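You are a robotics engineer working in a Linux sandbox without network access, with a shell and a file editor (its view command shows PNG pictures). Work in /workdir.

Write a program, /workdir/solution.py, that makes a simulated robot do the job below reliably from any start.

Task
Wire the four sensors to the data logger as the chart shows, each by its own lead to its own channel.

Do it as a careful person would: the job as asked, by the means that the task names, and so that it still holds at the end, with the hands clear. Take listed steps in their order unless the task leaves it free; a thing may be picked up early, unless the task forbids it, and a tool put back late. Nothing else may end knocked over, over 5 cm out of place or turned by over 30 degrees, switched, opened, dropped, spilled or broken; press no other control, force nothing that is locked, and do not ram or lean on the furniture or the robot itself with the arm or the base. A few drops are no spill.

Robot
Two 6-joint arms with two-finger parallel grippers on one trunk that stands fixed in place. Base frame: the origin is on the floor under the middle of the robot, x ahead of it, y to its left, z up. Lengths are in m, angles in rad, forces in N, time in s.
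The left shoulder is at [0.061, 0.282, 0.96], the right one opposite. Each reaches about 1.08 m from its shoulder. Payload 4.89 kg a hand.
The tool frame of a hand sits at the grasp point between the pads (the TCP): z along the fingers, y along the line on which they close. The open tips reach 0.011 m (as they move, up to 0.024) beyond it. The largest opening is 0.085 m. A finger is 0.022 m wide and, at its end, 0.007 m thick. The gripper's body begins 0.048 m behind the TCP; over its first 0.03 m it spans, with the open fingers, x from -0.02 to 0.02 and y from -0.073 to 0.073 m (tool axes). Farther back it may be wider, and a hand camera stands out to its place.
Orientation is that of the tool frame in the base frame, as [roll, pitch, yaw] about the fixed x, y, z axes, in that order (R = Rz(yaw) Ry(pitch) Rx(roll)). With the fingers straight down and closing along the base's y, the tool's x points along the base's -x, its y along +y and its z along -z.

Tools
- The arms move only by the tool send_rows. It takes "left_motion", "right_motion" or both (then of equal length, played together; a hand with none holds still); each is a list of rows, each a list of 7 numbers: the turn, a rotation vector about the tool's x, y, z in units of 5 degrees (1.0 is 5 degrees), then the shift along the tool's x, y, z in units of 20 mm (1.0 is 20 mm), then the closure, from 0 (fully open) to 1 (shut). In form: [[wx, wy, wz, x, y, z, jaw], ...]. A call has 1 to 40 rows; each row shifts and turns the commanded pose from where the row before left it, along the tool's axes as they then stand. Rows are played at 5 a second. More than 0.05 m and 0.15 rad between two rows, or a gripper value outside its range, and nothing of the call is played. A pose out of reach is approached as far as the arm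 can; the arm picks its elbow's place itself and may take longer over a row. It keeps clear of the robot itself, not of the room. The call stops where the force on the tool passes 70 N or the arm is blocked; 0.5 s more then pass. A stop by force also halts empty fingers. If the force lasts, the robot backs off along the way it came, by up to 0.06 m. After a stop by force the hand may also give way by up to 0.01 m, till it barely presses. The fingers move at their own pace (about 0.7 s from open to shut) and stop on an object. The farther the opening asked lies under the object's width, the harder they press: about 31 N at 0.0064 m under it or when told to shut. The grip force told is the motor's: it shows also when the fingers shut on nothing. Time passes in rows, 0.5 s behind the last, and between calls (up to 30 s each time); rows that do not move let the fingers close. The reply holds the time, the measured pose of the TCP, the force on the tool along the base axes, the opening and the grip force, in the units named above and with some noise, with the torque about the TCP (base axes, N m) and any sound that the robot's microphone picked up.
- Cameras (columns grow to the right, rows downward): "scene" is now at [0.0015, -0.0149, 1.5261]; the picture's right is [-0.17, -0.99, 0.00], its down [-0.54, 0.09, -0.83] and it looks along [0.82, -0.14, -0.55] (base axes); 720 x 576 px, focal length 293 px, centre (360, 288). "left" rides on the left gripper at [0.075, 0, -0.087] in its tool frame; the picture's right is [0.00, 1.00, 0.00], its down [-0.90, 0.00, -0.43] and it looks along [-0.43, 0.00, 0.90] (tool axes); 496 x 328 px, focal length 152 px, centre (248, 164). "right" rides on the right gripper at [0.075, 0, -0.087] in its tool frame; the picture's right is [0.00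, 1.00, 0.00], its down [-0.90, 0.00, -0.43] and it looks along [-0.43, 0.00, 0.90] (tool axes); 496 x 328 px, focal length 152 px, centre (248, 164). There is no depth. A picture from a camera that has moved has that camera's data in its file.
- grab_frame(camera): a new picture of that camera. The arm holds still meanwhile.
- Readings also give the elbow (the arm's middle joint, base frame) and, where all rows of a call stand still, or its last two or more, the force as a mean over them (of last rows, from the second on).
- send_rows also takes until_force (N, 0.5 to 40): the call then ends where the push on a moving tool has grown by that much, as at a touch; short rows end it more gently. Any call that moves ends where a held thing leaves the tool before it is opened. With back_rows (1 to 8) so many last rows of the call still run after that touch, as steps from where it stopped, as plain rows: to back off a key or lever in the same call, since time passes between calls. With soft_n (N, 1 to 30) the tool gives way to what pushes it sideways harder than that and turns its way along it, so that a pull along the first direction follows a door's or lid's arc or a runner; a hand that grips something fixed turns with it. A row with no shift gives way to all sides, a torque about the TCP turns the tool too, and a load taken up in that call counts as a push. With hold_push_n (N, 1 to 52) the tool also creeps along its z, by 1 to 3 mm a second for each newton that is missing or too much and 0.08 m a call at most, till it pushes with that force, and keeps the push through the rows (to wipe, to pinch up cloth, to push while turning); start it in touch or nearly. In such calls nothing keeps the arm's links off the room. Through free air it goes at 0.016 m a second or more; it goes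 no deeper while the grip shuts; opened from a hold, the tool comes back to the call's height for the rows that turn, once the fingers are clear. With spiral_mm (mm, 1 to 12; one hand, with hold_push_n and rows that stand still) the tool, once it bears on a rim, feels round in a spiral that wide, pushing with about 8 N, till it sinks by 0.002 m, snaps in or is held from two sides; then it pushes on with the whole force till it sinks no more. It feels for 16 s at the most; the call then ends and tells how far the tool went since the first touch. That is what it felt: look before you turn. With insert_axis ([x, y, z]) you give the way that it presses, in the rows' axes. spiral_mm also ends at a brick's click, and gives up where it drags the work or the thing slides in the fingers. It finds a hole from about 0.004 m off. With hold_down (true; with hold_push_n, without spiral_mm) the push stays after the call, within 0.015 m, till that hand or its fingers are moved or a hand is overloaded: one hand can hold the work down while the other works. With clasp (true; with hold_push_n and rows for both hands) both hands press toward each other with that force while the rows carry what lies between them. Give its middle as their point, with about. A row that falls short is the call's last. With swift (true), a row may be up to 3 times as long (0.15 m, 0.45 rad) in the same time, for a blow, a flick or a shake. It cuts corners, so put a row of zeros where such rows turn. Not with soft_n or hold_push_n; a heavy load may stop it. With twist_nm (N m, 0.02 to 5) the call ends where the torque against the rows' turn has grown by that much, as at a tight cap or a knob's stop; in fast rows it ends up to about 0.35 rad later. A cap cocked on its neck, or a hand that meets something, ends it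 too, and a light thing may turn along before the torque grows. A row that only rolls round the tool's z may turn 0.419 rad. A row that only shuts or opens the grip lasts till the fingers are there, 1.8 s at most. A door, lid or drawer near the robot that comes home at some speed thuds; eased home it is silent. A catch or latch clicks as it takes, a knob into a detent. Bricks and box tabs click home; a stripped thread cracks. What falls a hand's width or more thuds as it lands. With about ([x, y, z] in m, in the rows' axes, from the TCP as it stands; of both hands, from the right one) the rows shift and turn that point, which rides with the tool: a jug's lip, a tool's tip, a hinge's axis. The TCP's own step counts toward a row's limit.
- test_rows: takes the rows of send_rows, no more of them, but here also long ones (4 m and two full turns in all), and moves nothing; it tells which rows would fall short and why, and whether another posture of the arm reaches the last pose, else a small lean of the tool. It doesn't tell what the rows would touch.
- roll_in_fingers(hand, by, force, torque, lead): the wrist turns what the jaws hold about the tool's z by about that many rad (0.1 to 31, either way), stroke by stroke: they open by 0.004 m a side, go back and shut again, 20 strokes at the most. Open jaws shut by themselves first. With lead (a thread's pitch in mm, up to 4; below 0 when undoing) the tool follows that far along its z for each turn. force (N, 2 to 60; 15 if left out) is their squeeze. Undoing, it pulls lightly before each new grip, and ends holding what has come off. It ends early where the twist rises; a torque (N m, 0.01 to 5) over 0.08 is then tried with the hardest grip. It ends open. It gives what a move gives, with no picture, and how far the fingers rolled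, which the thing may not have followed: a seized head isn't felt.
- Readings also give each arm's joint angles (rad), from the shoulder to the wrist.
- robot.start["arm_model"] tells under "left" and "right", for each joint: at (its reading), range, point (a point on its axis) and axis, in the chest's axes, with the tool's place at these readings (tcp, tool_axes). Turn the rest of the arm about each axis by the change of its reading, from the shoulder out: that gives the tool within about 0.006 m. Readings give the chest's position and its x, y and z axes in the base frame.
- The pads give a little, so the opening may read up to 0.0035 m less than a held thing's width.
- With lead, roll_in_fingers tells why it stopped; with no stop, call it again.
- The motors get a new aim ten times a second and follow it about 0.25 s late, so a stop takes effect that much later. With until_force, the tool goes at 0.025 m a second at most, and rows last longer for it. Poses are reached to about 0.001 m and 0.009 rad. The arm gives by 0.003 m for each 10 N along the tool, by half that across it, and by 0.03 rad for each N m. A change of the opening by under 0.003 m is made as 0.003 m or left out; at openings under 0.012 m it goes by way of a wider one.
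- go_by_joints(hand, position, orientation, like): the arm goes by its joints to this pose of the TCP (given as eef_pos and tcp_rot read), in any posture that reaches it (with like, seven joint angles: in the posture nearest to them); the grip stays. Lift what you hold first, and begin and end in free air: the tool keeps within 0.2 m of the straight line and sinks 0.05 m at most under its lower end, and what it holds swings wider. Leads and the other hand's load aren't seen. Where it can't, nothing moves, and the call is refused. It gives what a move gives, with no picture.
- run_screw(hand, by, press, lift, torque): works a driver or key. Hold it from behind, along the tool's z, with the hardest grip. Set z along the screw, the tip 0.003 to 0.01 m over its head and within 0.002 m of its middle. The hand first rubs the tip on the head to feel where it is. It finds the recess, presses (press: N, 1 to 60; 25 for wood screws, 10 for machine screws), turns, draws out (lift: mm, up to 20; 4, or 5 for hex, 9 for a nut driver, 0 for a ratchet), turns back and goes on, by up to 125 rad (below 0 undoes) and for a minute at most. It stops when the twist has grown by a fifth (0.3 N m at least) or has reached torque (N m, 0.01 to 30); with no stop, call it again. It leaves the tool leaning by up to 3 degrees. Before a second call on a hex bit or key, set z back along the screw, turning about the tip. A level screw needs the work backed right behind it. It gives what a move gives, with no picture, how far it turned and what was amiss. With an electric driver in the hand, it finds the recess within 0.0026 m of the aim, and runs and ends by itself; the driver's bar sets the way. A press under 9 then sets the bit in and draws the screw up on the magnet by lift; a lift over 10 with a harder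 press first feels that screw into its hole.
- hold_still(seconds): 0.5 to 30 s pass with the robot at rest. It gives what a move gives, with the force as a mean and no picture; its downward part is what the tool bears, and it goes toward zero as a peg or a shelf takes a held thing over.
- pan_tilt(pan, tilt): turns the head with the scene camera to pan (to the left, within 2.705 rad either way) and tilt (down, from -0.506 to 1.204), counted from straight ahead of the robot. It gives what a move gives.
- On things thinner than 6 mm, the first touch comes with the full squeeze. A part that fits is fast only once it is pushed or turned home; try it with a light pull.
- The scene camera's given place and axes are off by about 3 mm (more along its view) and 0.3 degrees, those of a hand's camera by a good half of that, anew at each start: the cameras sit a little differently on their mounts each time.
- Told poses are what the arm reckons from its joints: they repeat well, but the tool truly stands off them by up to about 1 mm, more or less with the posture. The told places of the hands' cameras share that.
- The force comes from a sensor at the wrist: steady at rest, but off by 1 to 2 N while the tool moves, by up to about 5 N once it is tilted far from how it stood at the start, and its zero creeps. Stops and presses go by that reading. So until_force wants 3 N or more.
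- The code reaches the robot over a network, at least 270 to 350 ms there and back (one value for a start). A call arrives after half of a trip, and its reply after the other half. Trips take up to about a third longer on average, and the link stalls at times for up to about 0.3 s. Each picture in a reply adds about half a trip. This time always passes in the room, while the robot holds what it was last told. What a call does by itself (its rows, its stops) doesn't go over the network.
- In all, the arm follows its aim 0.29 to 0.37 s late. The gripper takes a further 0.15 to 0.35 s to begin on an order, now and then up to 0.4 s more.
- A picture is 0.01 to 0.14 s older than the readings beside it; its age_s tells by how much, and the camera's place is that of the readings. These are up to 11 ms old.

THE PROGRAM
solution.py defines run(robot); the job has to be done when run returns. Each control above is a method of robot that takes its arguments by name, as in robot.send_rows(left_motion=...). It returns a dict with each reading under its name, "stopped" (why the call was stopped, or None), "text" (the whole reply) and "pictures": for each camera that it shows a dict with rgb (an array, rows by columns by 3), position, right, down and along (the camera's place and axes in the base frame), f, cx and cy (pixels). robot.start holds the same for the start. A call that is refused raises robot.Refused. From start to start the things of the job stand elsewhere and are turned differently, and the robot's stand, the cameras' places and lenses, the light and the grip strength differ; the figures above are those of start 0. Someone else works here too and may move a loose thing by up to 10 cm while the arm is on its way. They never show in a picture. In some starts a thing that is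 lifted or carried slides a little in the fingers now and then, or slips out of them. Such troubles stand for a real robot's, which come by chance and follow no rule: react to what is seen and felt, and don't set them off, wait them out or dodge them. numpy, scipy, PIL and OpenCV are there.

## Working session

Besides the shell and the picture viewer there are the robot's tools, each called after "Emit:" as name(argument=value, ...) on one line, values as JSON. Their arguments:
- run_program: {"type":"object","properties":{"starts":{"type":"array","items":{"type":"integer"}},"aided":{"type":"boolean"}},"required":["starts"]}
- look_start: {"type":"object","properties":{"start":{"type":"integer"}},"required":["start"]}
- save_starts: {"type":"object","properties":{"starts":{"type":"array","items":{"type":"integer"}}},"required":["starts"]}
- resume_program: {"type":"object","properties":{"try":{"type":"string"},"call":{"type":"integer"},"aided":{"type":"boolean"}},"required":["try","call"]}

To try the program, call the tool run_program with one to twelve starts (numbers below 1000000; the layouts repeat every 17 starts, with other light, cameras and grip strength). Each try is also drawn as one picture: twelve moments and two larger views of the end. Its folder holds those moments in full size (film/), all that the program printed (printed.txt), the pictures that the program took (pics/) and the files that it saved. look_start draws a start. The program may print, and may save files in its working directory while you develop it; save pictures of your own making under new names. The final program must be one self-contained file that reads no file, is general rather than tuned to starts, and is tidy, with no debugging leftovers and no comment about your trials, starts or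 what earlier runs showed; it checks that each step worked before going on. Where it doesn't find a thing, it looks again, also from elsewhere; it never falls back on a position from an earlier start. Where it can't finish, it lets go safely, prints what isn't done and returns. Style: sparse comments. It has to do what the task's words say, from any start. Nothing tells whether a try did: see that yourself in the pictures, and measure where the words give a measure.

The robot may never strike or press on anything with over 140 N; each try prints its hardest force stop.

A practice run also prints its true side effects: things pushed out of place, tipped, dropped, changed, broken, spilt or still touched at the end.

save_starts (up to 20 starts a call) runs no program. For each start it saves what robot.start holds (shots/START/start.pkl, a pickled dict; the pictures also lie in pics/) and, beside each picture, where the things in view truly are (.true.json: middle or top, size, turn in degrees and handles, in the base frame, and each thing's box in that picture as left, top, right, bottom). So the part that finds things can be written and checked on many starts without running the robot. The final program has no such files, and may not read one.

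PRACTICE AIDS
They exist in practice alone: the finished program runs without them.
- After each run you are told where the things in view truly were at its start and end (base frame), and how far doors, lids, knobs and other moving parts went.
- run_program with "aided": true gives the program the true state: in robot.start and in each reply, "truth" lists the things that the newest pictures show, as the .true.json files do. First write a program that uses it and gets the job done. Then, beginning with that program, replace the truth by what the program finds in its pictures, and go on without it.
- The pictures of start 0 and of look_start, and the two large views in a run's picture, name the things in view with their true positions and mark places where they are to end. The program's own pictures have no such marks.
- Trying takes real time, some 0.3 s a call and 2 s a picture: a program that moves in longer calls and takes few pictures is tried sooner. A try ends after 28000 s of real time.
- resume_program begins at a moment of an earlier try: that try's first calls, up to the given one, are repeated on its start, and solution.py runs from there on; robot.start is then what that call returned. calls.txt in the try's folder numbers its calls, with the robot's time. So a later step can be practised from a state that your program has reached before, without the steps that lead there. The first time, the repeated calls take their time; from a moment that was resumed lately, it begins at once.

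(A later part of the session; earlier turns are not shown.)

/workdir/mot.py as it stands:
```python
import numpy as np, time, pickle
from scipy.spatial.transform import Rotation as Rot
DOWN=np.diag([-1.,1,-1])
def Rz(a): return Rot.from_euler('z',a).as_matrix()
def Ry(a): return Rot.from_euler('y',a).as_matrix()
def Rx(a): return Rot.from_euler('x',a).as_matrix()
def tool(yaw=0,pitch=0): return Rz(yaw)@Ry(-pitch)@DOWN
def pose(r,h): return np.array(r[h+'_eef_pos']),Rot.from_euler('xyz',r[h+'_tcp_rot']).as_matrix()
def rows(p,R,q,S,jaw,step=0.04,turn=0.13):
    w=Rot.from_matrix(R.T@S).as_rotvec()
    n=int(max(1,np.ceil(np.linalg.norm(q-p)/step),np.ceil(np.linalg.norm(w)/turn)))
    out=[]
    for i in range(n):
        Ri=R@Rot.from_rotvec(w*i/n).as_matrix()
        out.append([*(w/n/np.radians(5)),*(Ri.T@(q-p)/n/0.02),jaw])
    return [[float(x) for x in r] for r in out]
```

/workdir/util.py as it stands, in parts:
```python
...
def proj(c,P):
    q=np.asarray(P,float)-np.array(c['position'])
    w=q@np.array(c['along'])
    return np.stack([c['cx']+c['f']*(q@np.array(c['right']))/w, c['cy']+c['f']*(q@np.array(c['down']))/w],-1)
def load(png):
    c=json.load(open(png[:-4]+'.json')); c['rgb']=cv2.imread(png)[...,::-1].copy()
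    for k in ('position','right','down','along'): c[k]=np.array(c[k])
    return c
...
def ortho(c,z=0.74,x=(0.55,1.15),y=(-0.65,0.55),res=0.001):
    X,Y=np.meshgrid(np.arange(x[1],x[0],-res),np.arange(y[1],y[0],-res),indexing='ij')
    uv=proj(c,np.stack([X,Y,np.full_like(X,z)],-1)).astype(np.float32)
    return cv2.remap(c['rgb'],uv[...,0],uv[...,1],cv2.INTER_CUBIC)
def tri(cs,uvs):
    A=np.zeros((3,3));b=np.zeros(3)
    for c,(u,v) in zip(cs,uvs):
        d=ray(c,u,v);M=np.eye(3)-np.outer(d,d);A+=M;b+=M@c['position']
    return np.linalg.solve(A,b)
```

```bash
cd /workdir; ls runs/003_start0 runs/003_start0/pics; cat runs/003_start0/printed.txt | head -20; cat runs/003_start0/calls.txt | head -30; cat > mont.py <<'EOF'
import sys,cv2,numpy as np,os
def mont(files,out,scale=2,cols=2,crop=None):
    ims=[]
    for f in files:
        im=cv2.imread(f)
        if crop: im=im[crop[1]:crop[3],crop[0]:crop[2]]
        im=cv2.resize(im,None,fx=scale,fy=scale,interpolation=cv2.INTER_CUBIC)
        if 'scene' not in f and 'film' not in f: im=np.ascontiguousarray(im[::-1,::-1])
        cv2.putText(im,os.path.basename(f)[:-4],(5,18),0,0.6,(0,255,255),2); ims.append(im)
    h=max(i.shape[0] for i in ims);w=max(i.shape[1] for i in ims)
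    ims=[np.pad(i,((0,h-i.shape[0]),(0,w-i.shape[1]),(0,0))) for i in ims]
    while len(ims)%cols: ims.append(np.zeros_like(ims[0]))
    cv2.imwrite(out,np.vstack([np.hstack(ims[k:k+cols]) for k in range(0,len(ims),cols)]))
if __name__=='__main__':
    crop=None if sys.argv[4]=='-' else [int(x) for x in sys.argv[4].split(',')]
    mont(sys.argv[5:],sys.argv[1],float(sys.argv[2]),int(sys.argv[3]),crop)
EOF
python3 mont.py v/a.png 2 2 - $(ls runs/003_start0/pics/*left.png | tail -6); python3 mont.py v/b.png 2 2 - $(ls runs/003_start0/pics/*right.png | tail -5)
```

```text
runs/003_start0:
calls.txt
film
film.png
pics
printed.txt
solution.py

runs/003_start0/pics:
000_left.json
000_left.png
000_right.json
000_right.png
000_scene.json
000_scene.png
002_left.json
002_left.png
005_left.json
005_left.png
007_left.json
007_left.png
010_left.json
010_left.png
014_left.json
014_left.png
016_left.json
016_left.png
020_right.json
020_right.png
022_right.json
022_right.png
025_right.json
025_right.png
027_right.json
027_right.png
030_right.json
030_right.png
left [0.78 0.11 0.92] err [ 0.      0.0011 -0.0003] [ 0.001  0.    -0.002] None [] 1.8
time: 3.2
left_eef_pos: [0.78, 0.1111, 0.9197]
left_tcp_rot: [3.141, 0.0, 3.14]
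left_wrist_force: [-0.1, 0.1, 0.1]
left_wrist_torque: [-0.03, 0.01, 0.02]
left_opening: 0.0851
left_finger_force: 0.0
left_joint angles: [0.234, 0.764, 0.0, 1.077, 1.841, 1.571, 0.232]
left_elbow: [0.3449, 0.3449, 1.2669]
right_eef_pos: [0.5115, -0.2282, 1.0627]
right_tcp_rot: [3.142, -0.002, -3.142]
right_wrist_force: [-0.1, -0.1, -1.0]
right_wrist_torque: [0.04, -0.01, 0.0]
right_opening: 0.0851
right_finger_force: 0.1
right_joint angles: [0.126, -0.028, 0.0, 1.803, 1.775, 1.571, 0.126]
right_elbow: [0.048, -0.415, 1.3849]
left joints allow a turn about the tool's z of: [3.142, -2.793]
chest position: [-0.0002, -0.0001, 0.9601]
1 3.2 s send_rows
2 3.5 s grab_frame
3 5.5 s send_rows
4 5.8 s grab_frame
5 8.2 s send_rows
6 8.6 s grab_frame
7 10.6 s send_rows
8 10.9 s grab_frame
9 13.6 s send_rows
10 16.7 s send_rows
11 17.0 s grab_frame
12 20.8 s send_rows
13 21.1 s grab_frame
14 24.9 s send_rows
15 27.5 s send_rows
16 27.8 s grab_frame
17 29.8 s send_rows
18 30.1 s grab_frame
19 31.8 s send_rows
20 32.2 s grab_frame
21 34.3 s send_rows
22 34.6 s grab_frame
23 36.6 s send_rows
24 36.9 s grab_frame
25 37.4 s test_rows
```

View /workdir/v/a.png

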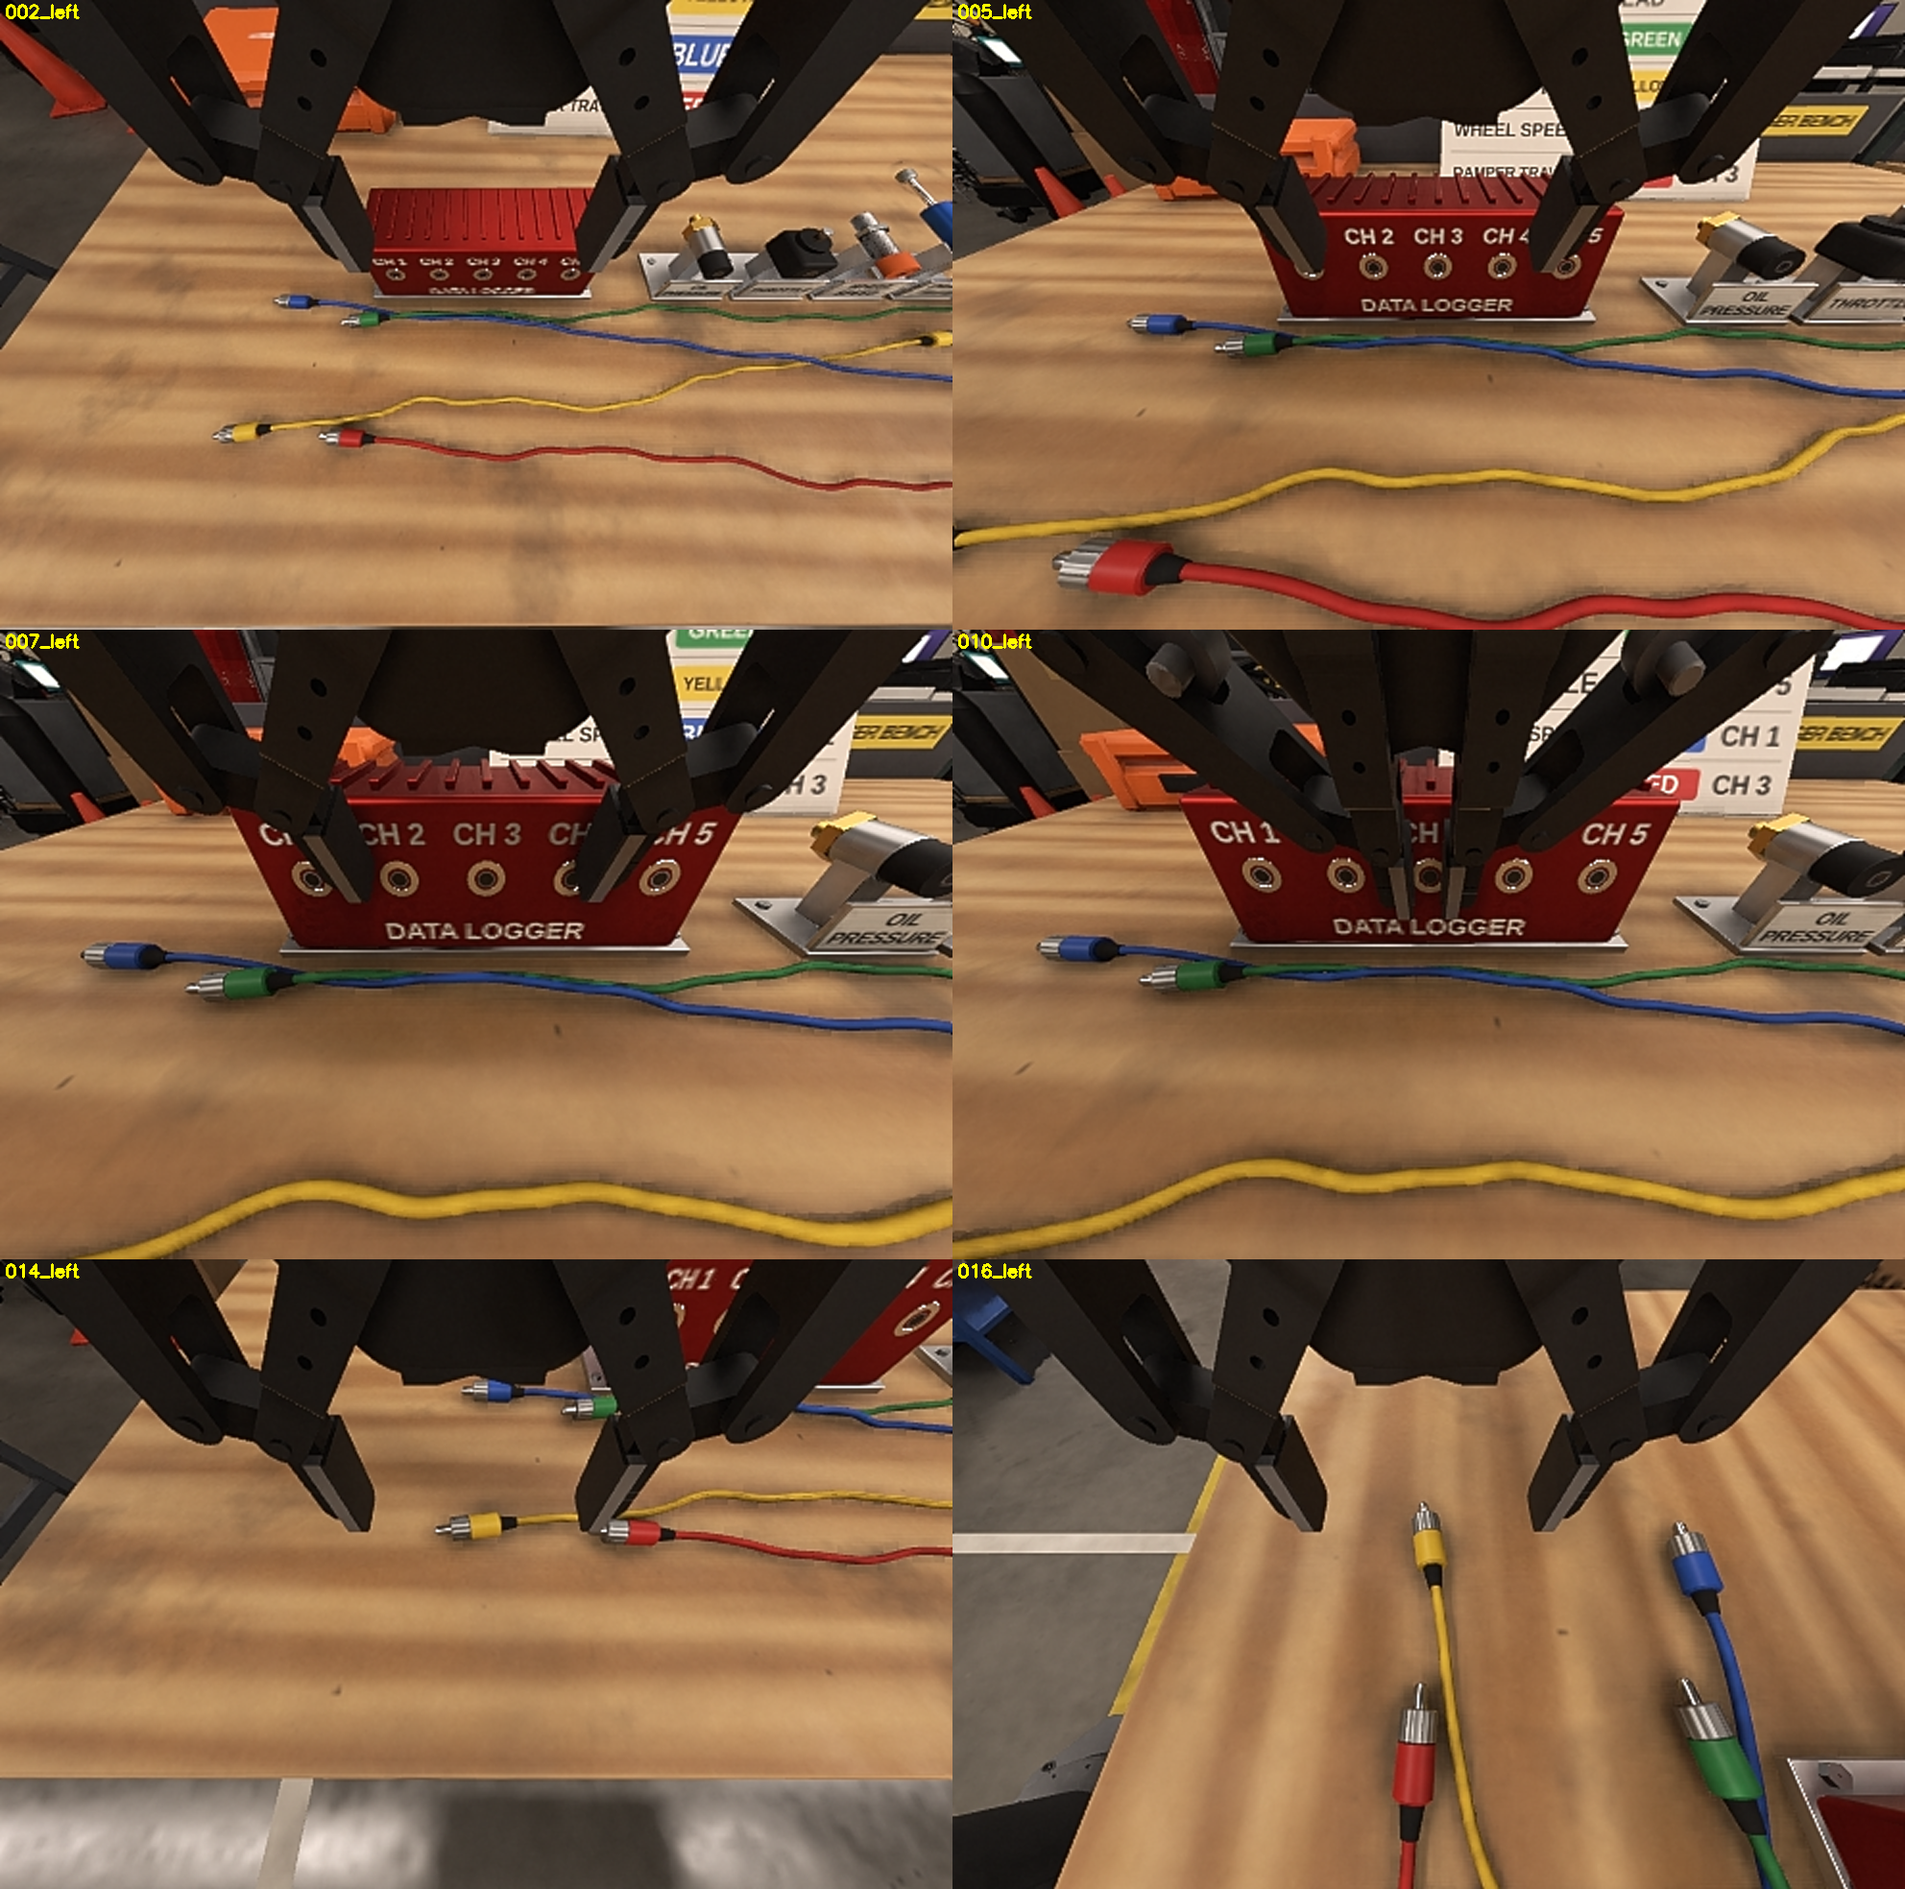

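View /workdir/v/b.png

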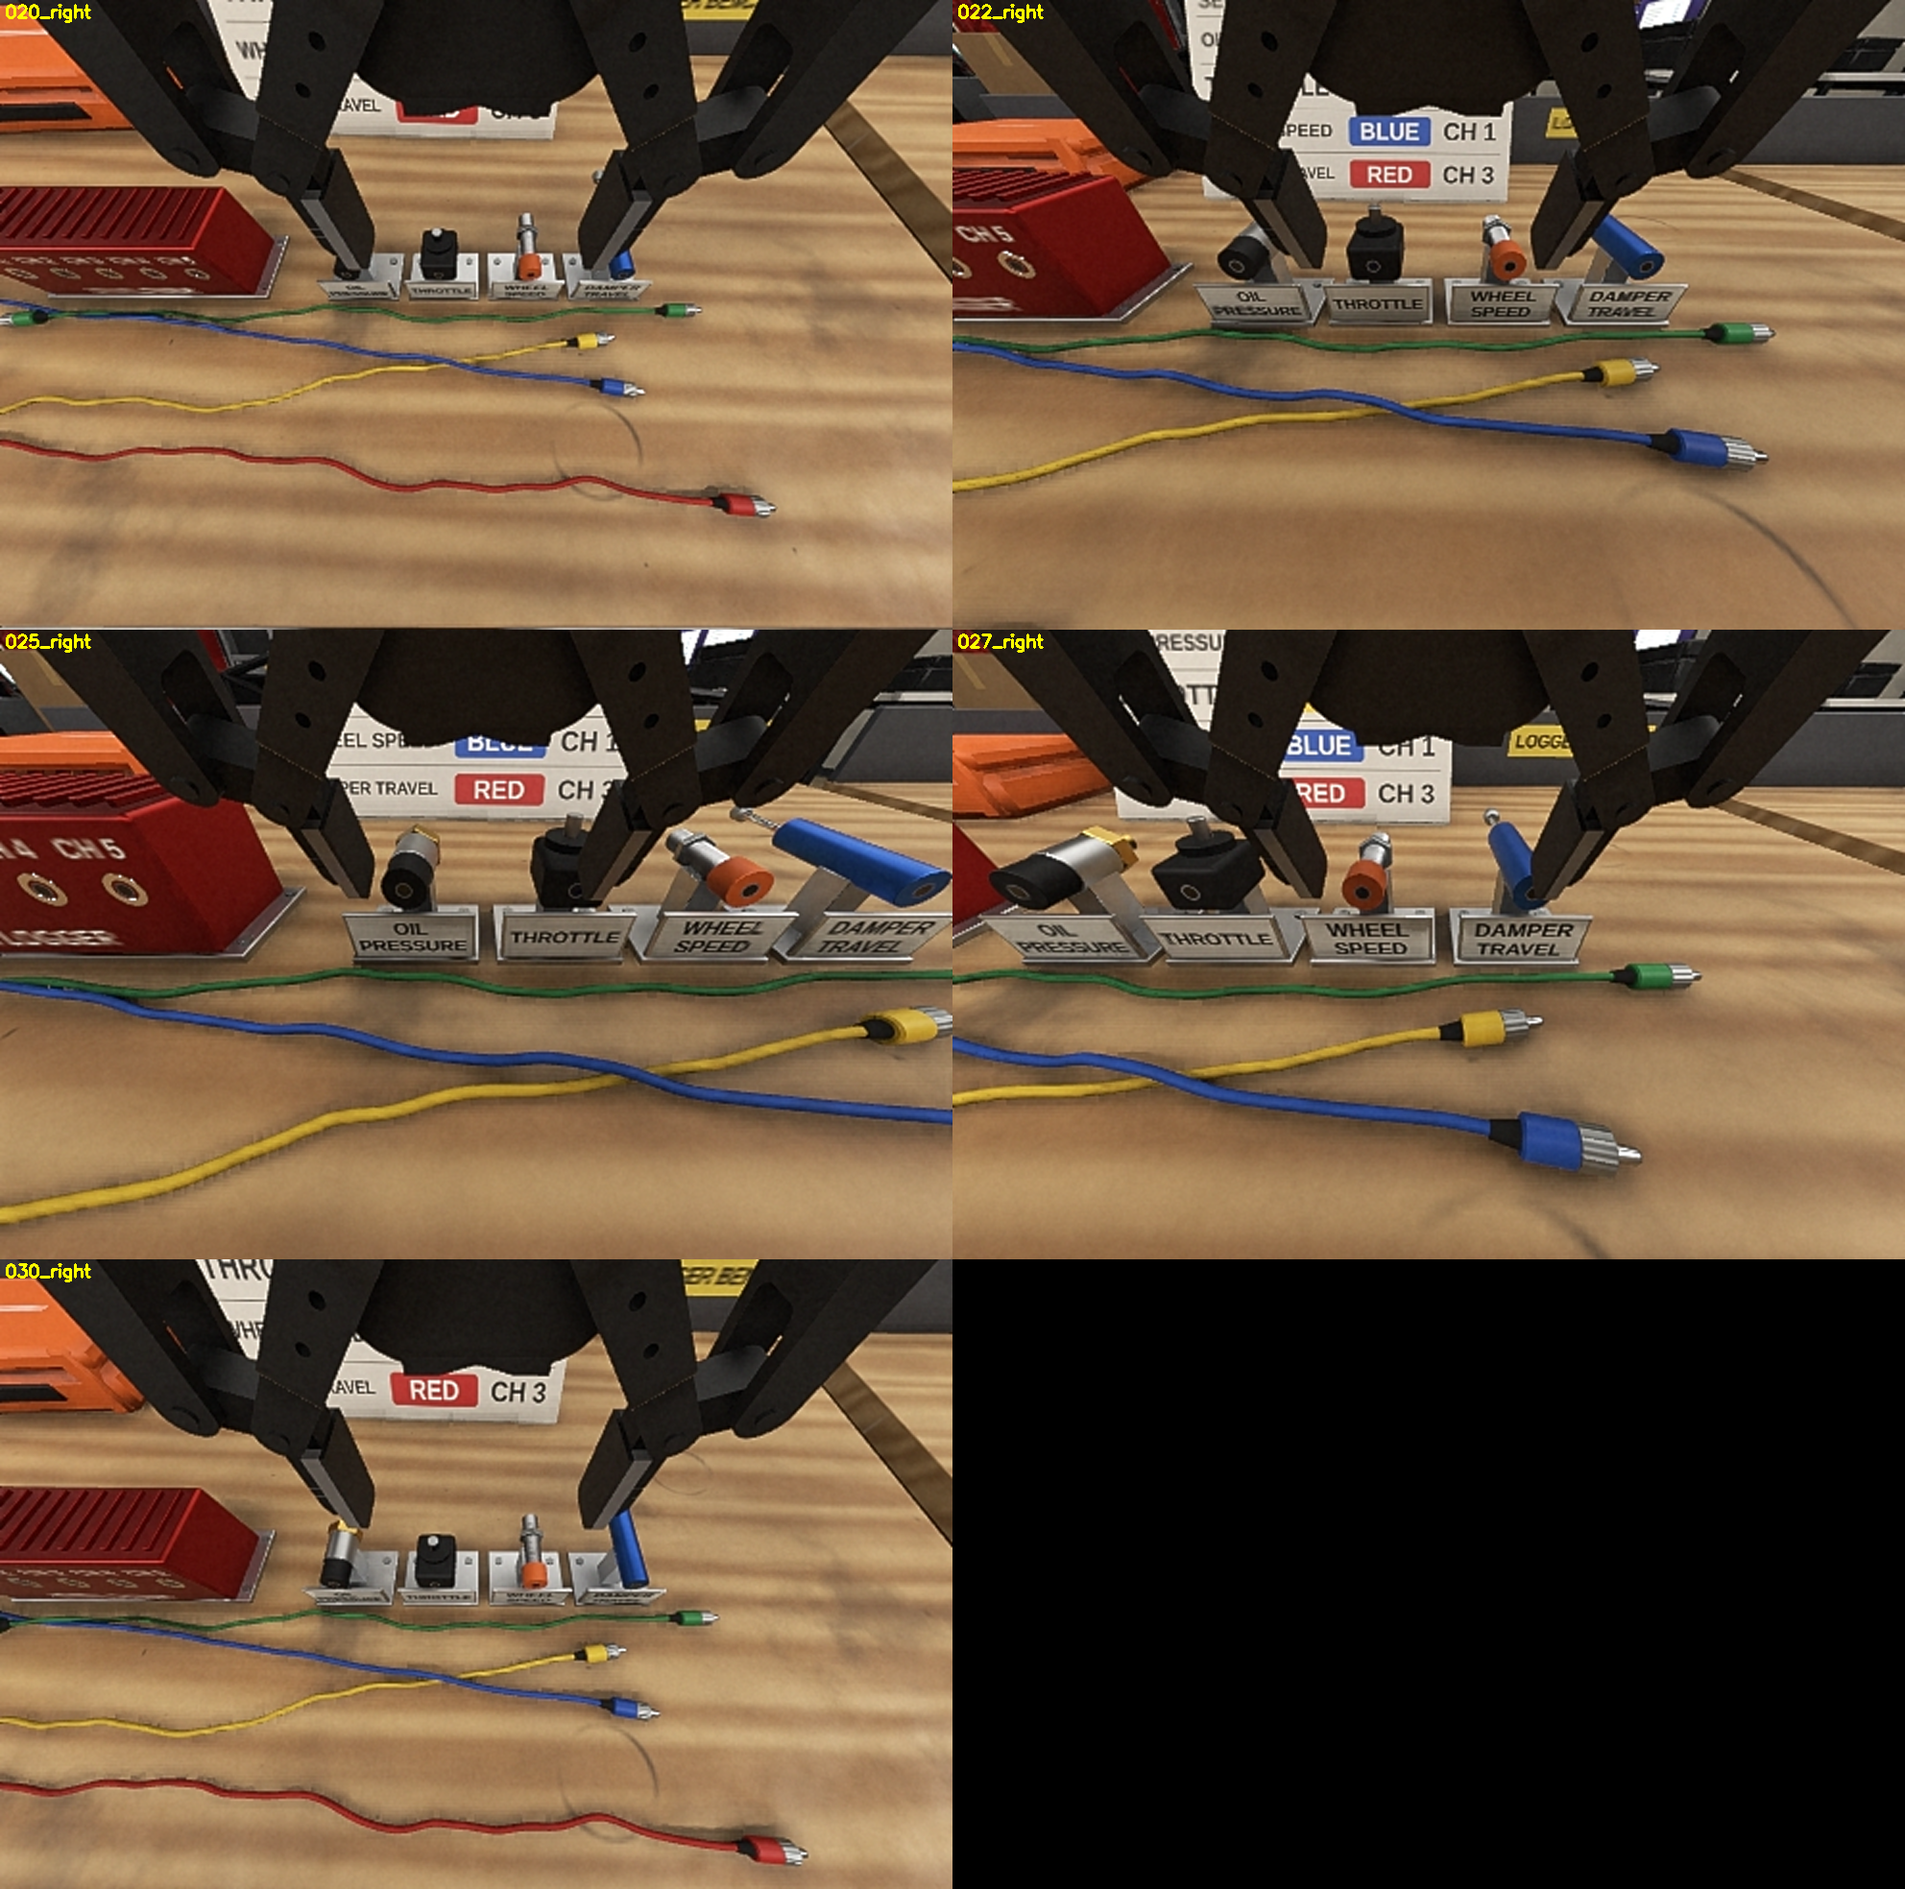

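```bash
cd /workdir; cat > zoom.py <<'EOF'
import sys,cv2,numpy as np
def zoom(f,x0,y0,x1,y1,s):
    im=cv2.imread(f)[y0:y1,x0:x1]
    im=cv2.resize(im,None,fx=s,fy=s,interpolation=cv2.INTER_CUBIC)
    im=np.ascontiguousarray(im)
    for x in range((x0+9)//10*10,x1,10):
        X=int((x-x0+0.5)*s); cv2.line(im,(X,0),(X,6),(0,255,255),1)
        if x%20==0: cv2.putText(im,str(x),(X-12,18),0,0.4,(0,255,255),1)
    for y in range((y0+9)//10*10,y1,10):
        Y=int((y-y0+0.5)*s); cv2.line(im,(0,Y),(6,Y),(0,255,255),1); cv2.putText(im,str(y),(8,Y+4),0,0.4,(0,255,255),1)
    return im
EOF
python3 -c "
from util import *
P='runs/003_start0/pics/'
def uv(X,Y,col,row):
    k=1984/1932
    x=X*k-col*992; y=Y*k-row*656
    return (496-x/2-0.5+0.5, 328-y/2-0.5+0.5)
c2,c5,c7,c10=[load(P+f'{n:03d}_left.png') for n in (2,5,7,10)]
for nm,a,b,c in [('ch1',(401,278),(1327,270),(316,890)),('ch2',(445,278),(1393,270),(404,890)),('ch3',(489,278),(1458,270),(492,890)),('ch4',(534,278),(1523,270),(580,890)),('ch5',(578,278),(1588,270),(668,890))]:
    U=[uv(*a,0,0),uv(*b,1,0),uv(*c,0,1)]
    X=tri([c2,c5,c7],U); print(nm,X.round(4),[ (proj(cc,X)-u).round(1) for cc,u in zip([c2,c5,c7],U)])
for nm,a,b,c in [('botL',(383,298),(1311,319),(303,954)),('botR',(596,298),(1601,319),(683,954))]:
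    U=[uv(*a,0,0),uv(*b,1,0),uv(*c,0,1)]
    X=tri([c2,c5,c7],U); print(nm,X.round(4))
print('topR',tri([c5,c10],[uv(1646,213,1,0),uv(1702,812,1,1)]))
c20,c22,c25,c27=[load(P+f'{n:03d}_right.png') for n in (20,22,25,27)]
for nm,b,c,d in [('oil',(1248,270),(409,902),(1030,904)),('thr',(1393,270),(583,903),(1207,905)),('whl',(1533,270),(762,903),(1382,905)),('dam',(1672,270),(938,903),(1556,906))]:
    U=[uv(*b,1,0),uv(*c,0,1),uv(*d,1,1)]
    X=tri([c22,c25,c27],U); print(nm,X.round(4),[ (proj(cc,X)-u).round(1) for cc,u in zip([c22,c25,c27],U)])
from zoom import zoom
a=zoom(P+'007_left.png',140,170,290,240,6); b=zoom(P+'025_right.png',180,160,330,230,6)
c=zoom(P+'016_left.png',90,10,280,130,900/190)
cv2.imwrite('v/a.png',np.vstack([a,b,c[:,:900]]))
"
```

```text
ch1 [0.8505 0.1834 0.7875] [array([0., 0.]), array([-0.1,  0.1]), array([ 0.1, -0.1])]
ch2 [0.8506 0.1445 0.7875] [array([-0.2,  0. ]), array([0.3, 0.1]), array([-0. , -0.1])]
ch3 [0.8505 0.1059 0.7876] [array([-0.2, -0. ]), array([0.3, 0.1]), array([ 0. , -0.1])]
ch4 [0.8506 0.0668 0.7875] [array([0., 0.]), array([0.1, 0.1]), array([-0.2, -0.1])]
ch5 [0.8505 0.0281 0.7875] [array([-0.1, -0. ]), array([0.2, 0.1]), array([-0.1, -0.1])]
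botL [0.8565 0.2097 0.7451]
botR [8.559e-01 7.000e-04 7.456e-01]
topR [0.8591326  0.00176876 0.8181909 ]
oil [ 0.848  -0.1037  0.7897] [array([-1.7,  0.3]), array([ 1. , -0.2]), array([ 1.6, -0.2])]
thr [ 0.8499 -0.1857  0.7883] [array([ 0.4, -0. ]), array([-0.3,  0.1]), array([-0.4, -0.1])]
whl [ 0.849  -0.2685  0.7887] [array([0.3, 0. ]), array([-0.3,  0.2]), array([-0.2, -0.2])]
dam [ 0.8489 -0.3502  0.7886] [array([ 0.4, -0.1]), array([-0.3,  0.1]), array([-0.2,  0.1])]
```

View /workdir/v/a.png

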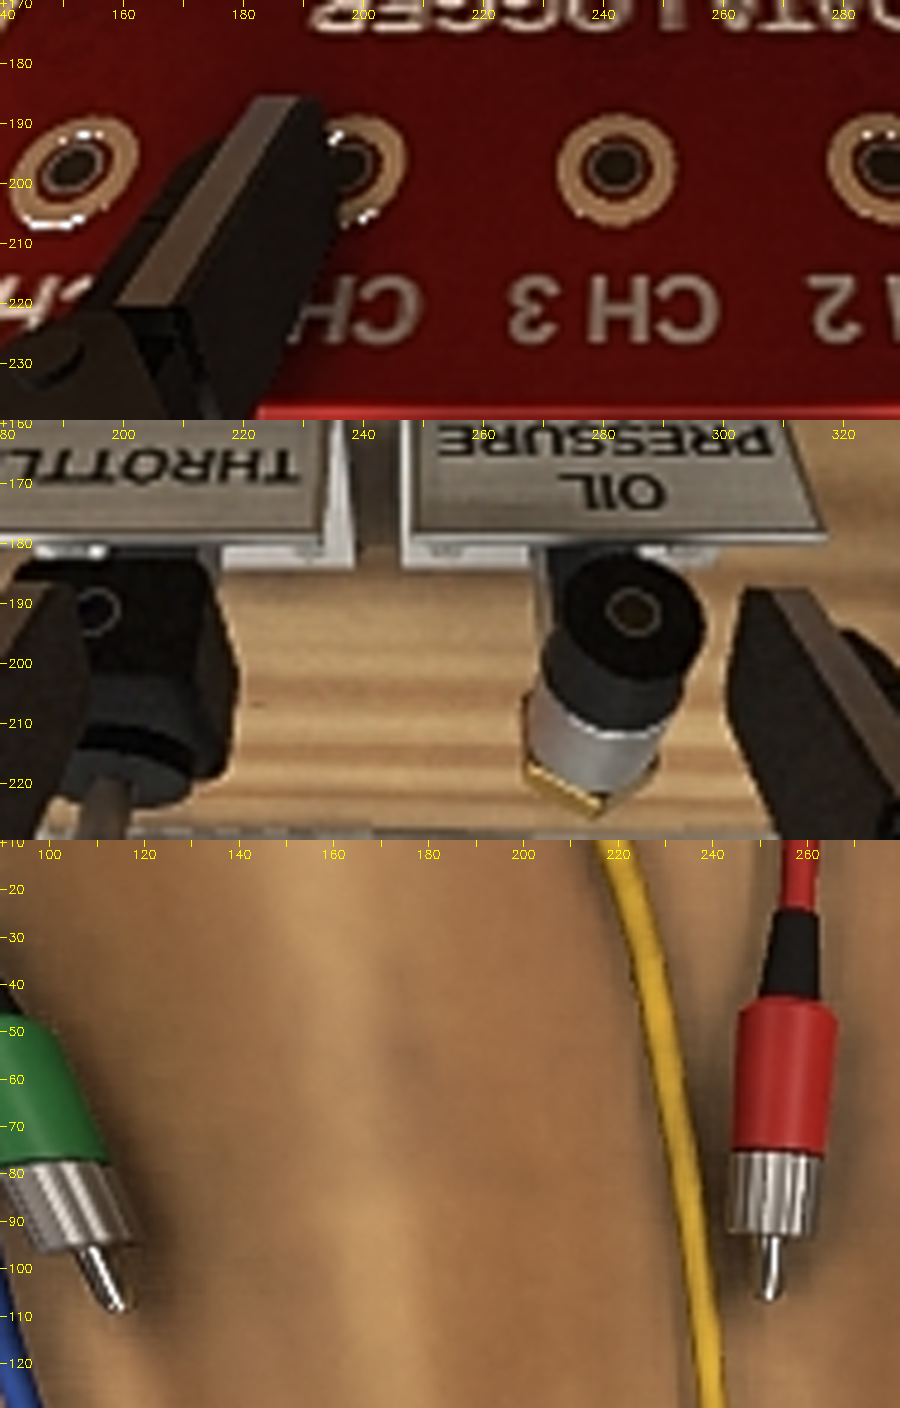

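```bash
cd /workdir; python3 -c "
from util import *
P='runs/003_start0/pics/'
c=load(P+'016_left.png')
out=[]
for cc,x0,y0 in [(c,0.718,0.218),(c,0.722,0.305),(load(P+'027_right.png'),0.759,-0.345)]:
    im=np.ascontiguousarray(ortho(cc,0.747,(x0-0.015,x0+0.015),(y0-0.045,y0+0.045),0.0001)[...,::-1])
    for k in range(-40,41,5):
        X=450-k*10; cv2.line(im,(X,0),(X,20 if k%10==0 else 10),(0,255,255),1); cv2.putText(im,str(k),(X-8,35),0,0.4,(0,255,255),1)
    for k in range(-10,11,5): cv2.line(im,(0,150-k*10),(15,150-k*10),(0,255,255),1)
    out.append(im[:300,:900])
cv2.imwrite('v/a.png',np.vstack(out))
"
```

```text
(no output)
```

View /workdir/v/a.png

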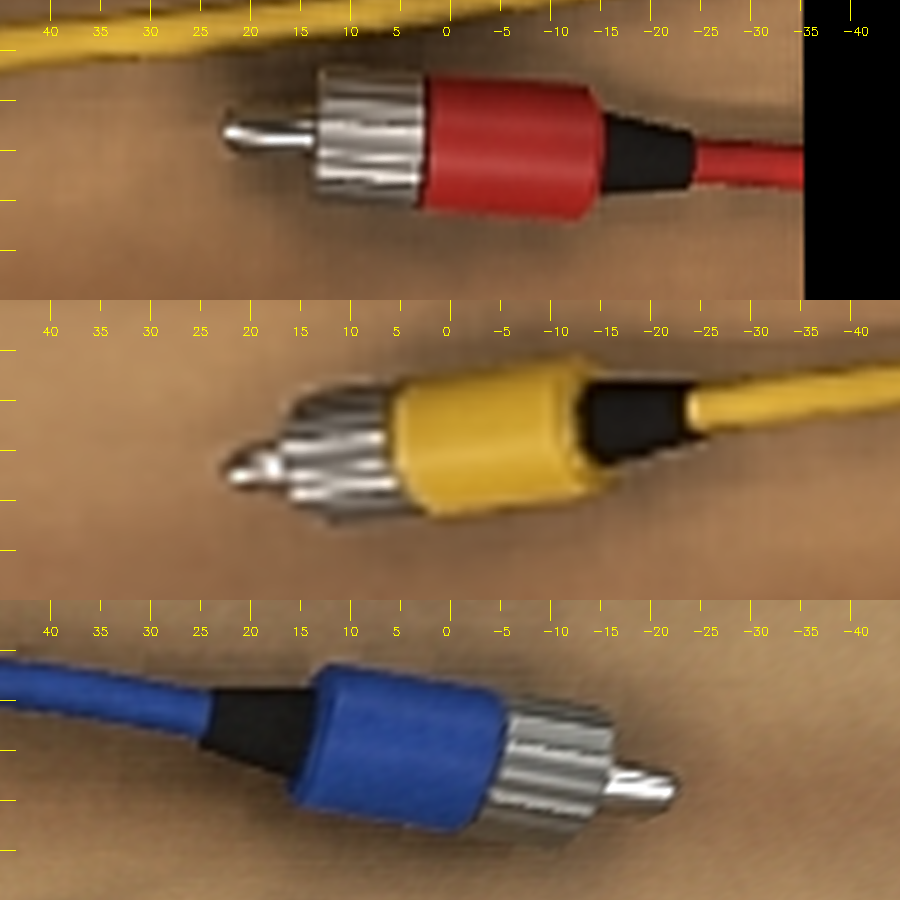

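```bash
cd /workdir; cat >> mot.py <<'EOF'
d=np.radians
class X:
    def __init__(s,robot): s.robot=robot; s.r=robot.start; s.jaw={'left':0,'right':0}
    def rep(s,h,tag=''):
        r=s.r; p,R=pose(r,h)
        extra=[l for l in r['text'].split('\n') if not l.startswith(('time','left_','right_','chest','head','left j','right j'))]
        print(f"{tag} t={r['time']} p={p} F={r[h+'_wrist_force']} T={r[h+'_wrist_torque']} w={r[h+'_opening']} g={r[h+'_finger_force']} stop={r['stopped']}",extra)
    def go(s,h,q,S,jaw=None,step=0.04,**k):
        if jaw is not None: s.jaw[h]=jaw
        p,R=pose(s.r,h); q=np.array(q,float)
        s.r=s.robot.send_rows(**{h+'_motion':rows(p,R,q,S,s.jaw[h],step)},**k); s.rep(h,'go')
    def rel(s,h,v,n=1,still=0,jaw=None,**k):
        if jaw is not None: s.jaw[h]=jaw
        p,R=pose(s.r,h); v=R.T@np.array(v,float)/n/0.02
        s.r=s.robot.send_rows(**{h+'_motion':[[0,0,0,*map(float,v),s.jaw[h]]]*n+[[0,0,0,0,0,0,s.jaw[h]]]*still},**k); s.rep(h,'rel')
    def pic(s,h,name=None):
        x=s.robot.grab_frame(camera=h)
        for t in x.get('truth',[]) if not isinstance(x.get('truth'),dict) else x['truth']['things']:
            if name and t['name']==name: print('   truth',t['name'],t['centre'],t.get('yaw'),t.get('tilt'))
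        return x['pictures'][h]
EOF
cat mot.py > solution.py; cat >> solution.py <<'EOF'
def run(robot):
    x=X(robot); h='left'
    a=d(85); u=np.array([np.cos(a),np.sin(a),0])
    g=np.array([0.718,0.218,0.747])-0.005*u
    x.go(h,g+[0,0,0.07],tool(a),0.72); x.pic(h,'red plug')
    x.go(h,g+[0,0,0.025],tool(a)); x.pic(h,'red plug')
    x.rel(h,[0,0,-0.012],12,until_force=4)
    x.rel(h,[0,0,0],1,2)
    x.rel(h,[0,0,0.002],1,2)
    x.rel(h,[0,0,0],1,2,jaw=1); x.pic(h,'red plug')
    p,R=pose(x.r,h); dz=p[2]-0.747; print('dz',dz)
    x.rel(h,[0,0,0.06],3,2); x.pic(h,'red plug')
    s=np.array([0.8505,0.1059,0.7875+dz])
    x.go(h,s-[0.045,0,0],tool(0),step=0.02); x.pic(h,'red plug')
    x.go('right',[0.78,-0.06,0.80],tool(d(70),d(20))); x.pic('right')
    x.go(h,s-[0.032,0,0],tool(0),step=0.02); x.pic(h,'red plug');x.pic('right')
    for i in range(20):
        x.rel(h,[0.001,0,0],1,3)
        if x.r[h+'_wrist_force'][0]<-40: break
        if i%4==3: x.pic('right','red plug')
    x.pic(h,'red plug');x.pic('right')
EOF
```

```text
(no output)
```

Emit:
run_program(starts=[0], aided=true)

```text
start 0: the program ran to its end; ended at 66 s after 45 calls; force stops 0; side effects: dl red lead a is still touched; picture: runs/004_start0/film.png
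truly, at the start (base frame, m): green lead middle [0.832, -0.101, 0.743]; green plug middle [0.825, 0.22, 0.747], turned 7.0 degrees; green plug middle [0.835, -0.421, 0.747], turned -179.0 degrees; yellow lead middle [0.758, -0.012, 0.743]; yellow plug middle [0.722, 0.305, 0.747], turned -173.0 degrees; yellow plug middle [0.803, -0.329, 0.747], turned -172.0 degrees; blue lead middle [0.805, -0.026, 0.746]; blue plug middle [0.845, 0.293, 0.747], turned 177.0 degrees; blue plug middle [0.759, -0.345, 0.747], turned -10.0 degrees; red lead middle [0.695, -0.102, 0.743]; red plug middle [0.718, 0.218, 0.747], turned 175.0 degrees; red plug middle [0.671, -0.422, 0.747], turned 176.0 degrees
truly, at the end (base frame, m): green lead middle [0.832, -0.101, 0.743]; green plug middle [0.825, 0.22, 0.747], turned 7.0 degrees; yellow lead middle [0.758, -0.012, 0.743]; yellow plug middle [0.722, 0.305, 0.747], turned -172.0 degrees; blue lead middle [0.805, -0.026, 0.746]; blue plug middle [0.845, 0.293, 0.747], turned 177.0 degrees; red lead middle [0.699, -0.121, 0.751]; red plug middle [0.836, 0.105, 0.788], turned 89.0 degrees; channel chart middle [1.205, -0.12, 0.873], turned -92.0 degrees; tool case middle [1.2, 0.36, 0.78], turned -87.0 degrees
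] F=[-0.2, -2.9, 0.3] T=[-0.07, -0.02, -0.06] w=0.0137 g=31.1 stop=None []
rel t=33.7 p=[0.8217 0.1047 0.8104] F=[-1.8, -2.4, 0.6] T=[-0.04, 0.03, -0.04] w=0.0137 g=30.7 stop=None []
   truth red plug [0.827, 0.105, 0.788] 15.0 91
   truth red plug [0.67, -0.434, 0.747] 175.0 90
rel t=36.0 p=[0.8222 0.1049 0.8105] F=[-2.4, -2.1, 0.4] T=[-0.03, 0.05, -0.03] w=0.0137 g=30.7 stop=None []
rel t=37.8 p=[0.823  0.1049 0.8105] F=[-4.7, -3.2, 1.0] T=[-0.07, 0.06, -0.06] w=0.0137 g=31.0 stop=None []
rel t=39.6 p=[0.8234 0.1049 0.8105] F=[-5.8, -3.6, 1.4] T=[-0.03, 0.1, -0.07] w=0.0137 g=30.9 stop=None []
rel t=41.4 p=[0.8241 0.105  0.8108] F=[-8.0, -2.8, 1.6] T=[-0.06, 0.07, -0.05] w=0.0137 g=30.9 stop=None []
   truth red plug [0.829, 0.105, 0.788] 25.0 90
   truth red plug [0.67, -0.434, 0.747] 175.0 90
rel t=43.7 p=[0.8242 0.105  0.8108] F=[-9.9, -2.7, 2.3] T=[-0.03, 0.1, -0.04] w=0.0137 g=30.8 stop=None []
rel t=45.5 p=[0.8249 0.1047 0.8107] F=[-9.8, -2.5, 2.7] T=[-0.01, 0.16, -0.06] w=0.0137 g=31.0 stop=None []
rel t=47.3 p=[0.8253 0.1047 0.8108] F=[-11.8, -1.8, 2.8] T=[-0.04, 0.23, -0.04] w=0.0137 g=30.6 stop=None []
rel t=49.1 p=[0.8261 0.1048 0.8109] F=[-15.0, -0.9, 2.8] T=[-0.03, 0.27, -0.01] w=0.0137 g=30.7 stop=None []
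   truth red plug [0.831, 0.105, 0.788] 97.0 90
   truth red plug [0.67, -0.434, 0.747] 175.0 90
rel t=51.4 p=[0.8264 0.1047 0.8109] F=[-16.0, -0.8, 2.8] T=[0.0, 0.31, 0.0] w=0.0137 g=30.6 stop=None []
rel t=53.2 p=[0.8268 0.1047 0.811 ] F=[-18.7, 0.0, 4.6] T=[0.02, 0.34, 0.01] w=0.0137 g=31.0 stop=None []
rel t=55.0 p=[0.8269 0.1047 0.811 ] F=[-19.8, 0.1, 5.0] T=[0.01, 0.31, 0.01] w=0.0137 g=30.5 stop=None []
rel t=56.8 p=[0.8273 0.1049 0.811 ] F=[-21.7, -1.3, 5.2] T=[-0.03, 0.37, -0.03] w=0.0137 g=31.3 stop=None []
   truth red plug [0.832, 0.105, 0.788] 135.0 90
   truth red plug [0.67, -0.434, 0.747] 175.0 90
rel t=59.1 p=[0.831  0.1047 0.8108] F=[-14.5, -2.5, 4.2] T=[-0.02, 0.18, -0.04] w=0.0137 g=31.0 stop=None ['heard: snap']
rel t=60.9 p=[0.8312 0.1046 0.8109] F=[-15.9, -1.3, 3.4] T=[-0.01, 0.22, 0.02] w=0.0137 g=31.1 stop=None []
rel t=62.7 p=[0.8312 0.1045 0.8109] F=[-19.6, 0.0, 3.7] T=[-0.03, 0.31, 0.07] w=0.0137 g=30.7 stop=None []
rel t=64.5 p=[0.8313 0.1045 0.8109] F=[-24.1, -1.6, 6.4] T=[0.03, 0.33, 0.06] w=0.0137 g=30.6 stop=None []
   truth red plug [0.836, 0.105, 0.788] 93.0 90
   truth red plug [0.67, -0.434, 0.747] 175.0 90
   truth red plug [0.836, 0.105, 0.788] 91.0 90
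   truth red plug [0.67, -0.434, 0.747] 175.0 90
```

```bash
cd /workdir; head -32 runs/004_start0/printed.txt | grep -v '0.67, -0.4'; ls runs/004_start0/pics/*.png | xargs -n1 basename | tr '\n' ' '; L=($(ls runs/004_start0/pics/*left.png)); R=($(ls runs/004_start0/pics/*right.png)); python3 mont.py v/a.png 2.5 3 148,120,348,270 ${L[2]} ${L[3]} ${L[4]} ${L[5]} ${L[6]} ${L[7]} ${R[1]} ${R[2]} ${R[-1]}
```

```text
go t=3.3 p=[0.7175 0.2131 0.8162] F=[0.1, -0.1, 0.4] T=[0.01, 0.02, 0.03] w=0.0239 g=0.1 stop=None []
   truth red plug [0.718, 0.218, 0.747] 175.0 90
   truth red plug [0.671, -0.422, 0.747] 176.0 90
go t=5.1 p=[0.7172 0.2131 0.7724] F=[0.2, -0.3, 0.6] T=[0.03, 0.05, 0.03] w=0.0239 g=0.0 stop=None []
   truth red plug [0.718, 0.218, 0.747] 175.0 90
   truth red plug [0.671, -0.422, 0.747] 176.0 90
rel t=8.2 p=[0.7174 0.2132 0.7683] F=[0.1, -0.2, 1.3] T=[0.04, 0.05, 0.02] w=0.0239 g=0.0 stop=stopped in row 9 (left hand): the force on the tool changed by as much as was asked; the commanded pose now lies on the row's line, as far along as the tool got ["stopped in row 9 (left hand): the force on the tool changed by as much as was asked; the commanded pose now lies on the row's line, as far along as the tool got"]
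rel t=9.8 p=[0.7174 0.2132 0.7683] F=[0.0, 0.0, 1.5] T=[0.04, 0.04, 0.02] w=0.0239 g=0.0 stop=None []
rel t=11.4 p=[0.7174 0.2132 0.7699] F=[0.1, 0.0, 0.3] T=[-0.01, 0.01, 0.02] w=0.0239 g=0.0 stop=None []
rel t=13.6 p=[0.7174 0.2132 0.7699] F=[0.1, -0.2, 0.1] T=[0.02, 0.0, 0.02] w=0.0137 g=30.8 stop=None []
   truth red plug [0.718, 0.218, 0.747] 165.0 90
   truth red plug [0.671, -0.422, 0.747] 176.0 90
dz 0.02290000000000003
rel t=16.1 p=[0.7174 0.2131 0.8303] F=[-0.1, -0.2, -0.2] T=[0.01, -0.02, 0.01] w=0.0137 g=30.9 stop=None []
   truth red plug [0.718, 0.218, 0.807] 164.0 90
   truth red plug [0.672, -0.415, 0.747] -4.0 90
go t=20.0 p=[0.8054 0.1058 0.8105] F=[0.1, 0.3, 0.0] T=[-0.06, 0.03, 0.02] w=0.0137 g=31.1 stop=None []
   truth red plug [0.81, 0.106, 0.788] 22.0 91
go t=23.9 p=[ 0.7793 -0.0595  0.8002] F=[-0.6, -0.9, 0.1] T=[0.11, -0.09, -0.01] w=0.0851 g=0.1 stop=None []
go t=25.5 p=[0.8186 0.1062 0.8102] F=[0.0, 0.1, -0.3] T=[-0.03, -0.02, 0.01] w=0.0137 g=30.7 stop=None []
   truth red plug [0.824, 0.106, 0.788] 24.0 91
rel t=28.3 p=[0.8198 0.1061 0.8104] F=[-0.2, 0.2, -0.3] T=[-0.04, -0.04, 0.02] w=0.0137 g=30.9 stop=None []
rel t=30.1 p=[0.8205 0.1058 0.8103] F=[0.1, 0.1, -0.2] T=[-0.02, 0.0, 0.01] w=0.0137 g=30.5 stop=None []
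rel t=31.9 p=[0.8212 0.1048 0.8104] F=[-0.2, -2.9, 0.3] T=[-0.07, -0.02, -0.06] w=0.0137 g=31.1 stop=None []
rel t=33.7 p=[0.8217 0.1047 0.8104] F=[-1.8, -2.4, 0.6] T=[-0.04, 0.03, -0.04] w=0.0137 g=30.7 stop=None []
   truth red plug [0.827, 0.105, 0.788] 15.0 91
rel t=36.0 p=[0.8222 0.1049 0.8105] F=[-2.4, -2.1, 0.4] T=[-0.03, 0.05, -0.03] w=0.0137 g=30.7 stop=None []
rel t=37.8 p=[0.823  0.1049 0.8105] F=[-4.7, -3.2, 1.0] T=[-0.07, 0.06, -0.06] w=0.0137 g=31.0 stop=None []
rel t=39.6 p=[0.8234 0.1049 0.8105] F=[-5.8, -3.6, 1.4] T=[-0.03, 0.1, -0.07] w=0.0137 g=30.9 stop=None []
000_left.png 000_right.png 000_scene.png 002_left.png 005_left.png 011_left.png 013_left.png 016_left.png 019_right.png 021_left.png 022_right.png 028_right.png 035_right.png 041_right.png 047_right.png 054_right.png 055_left.png 056_right.png 
```

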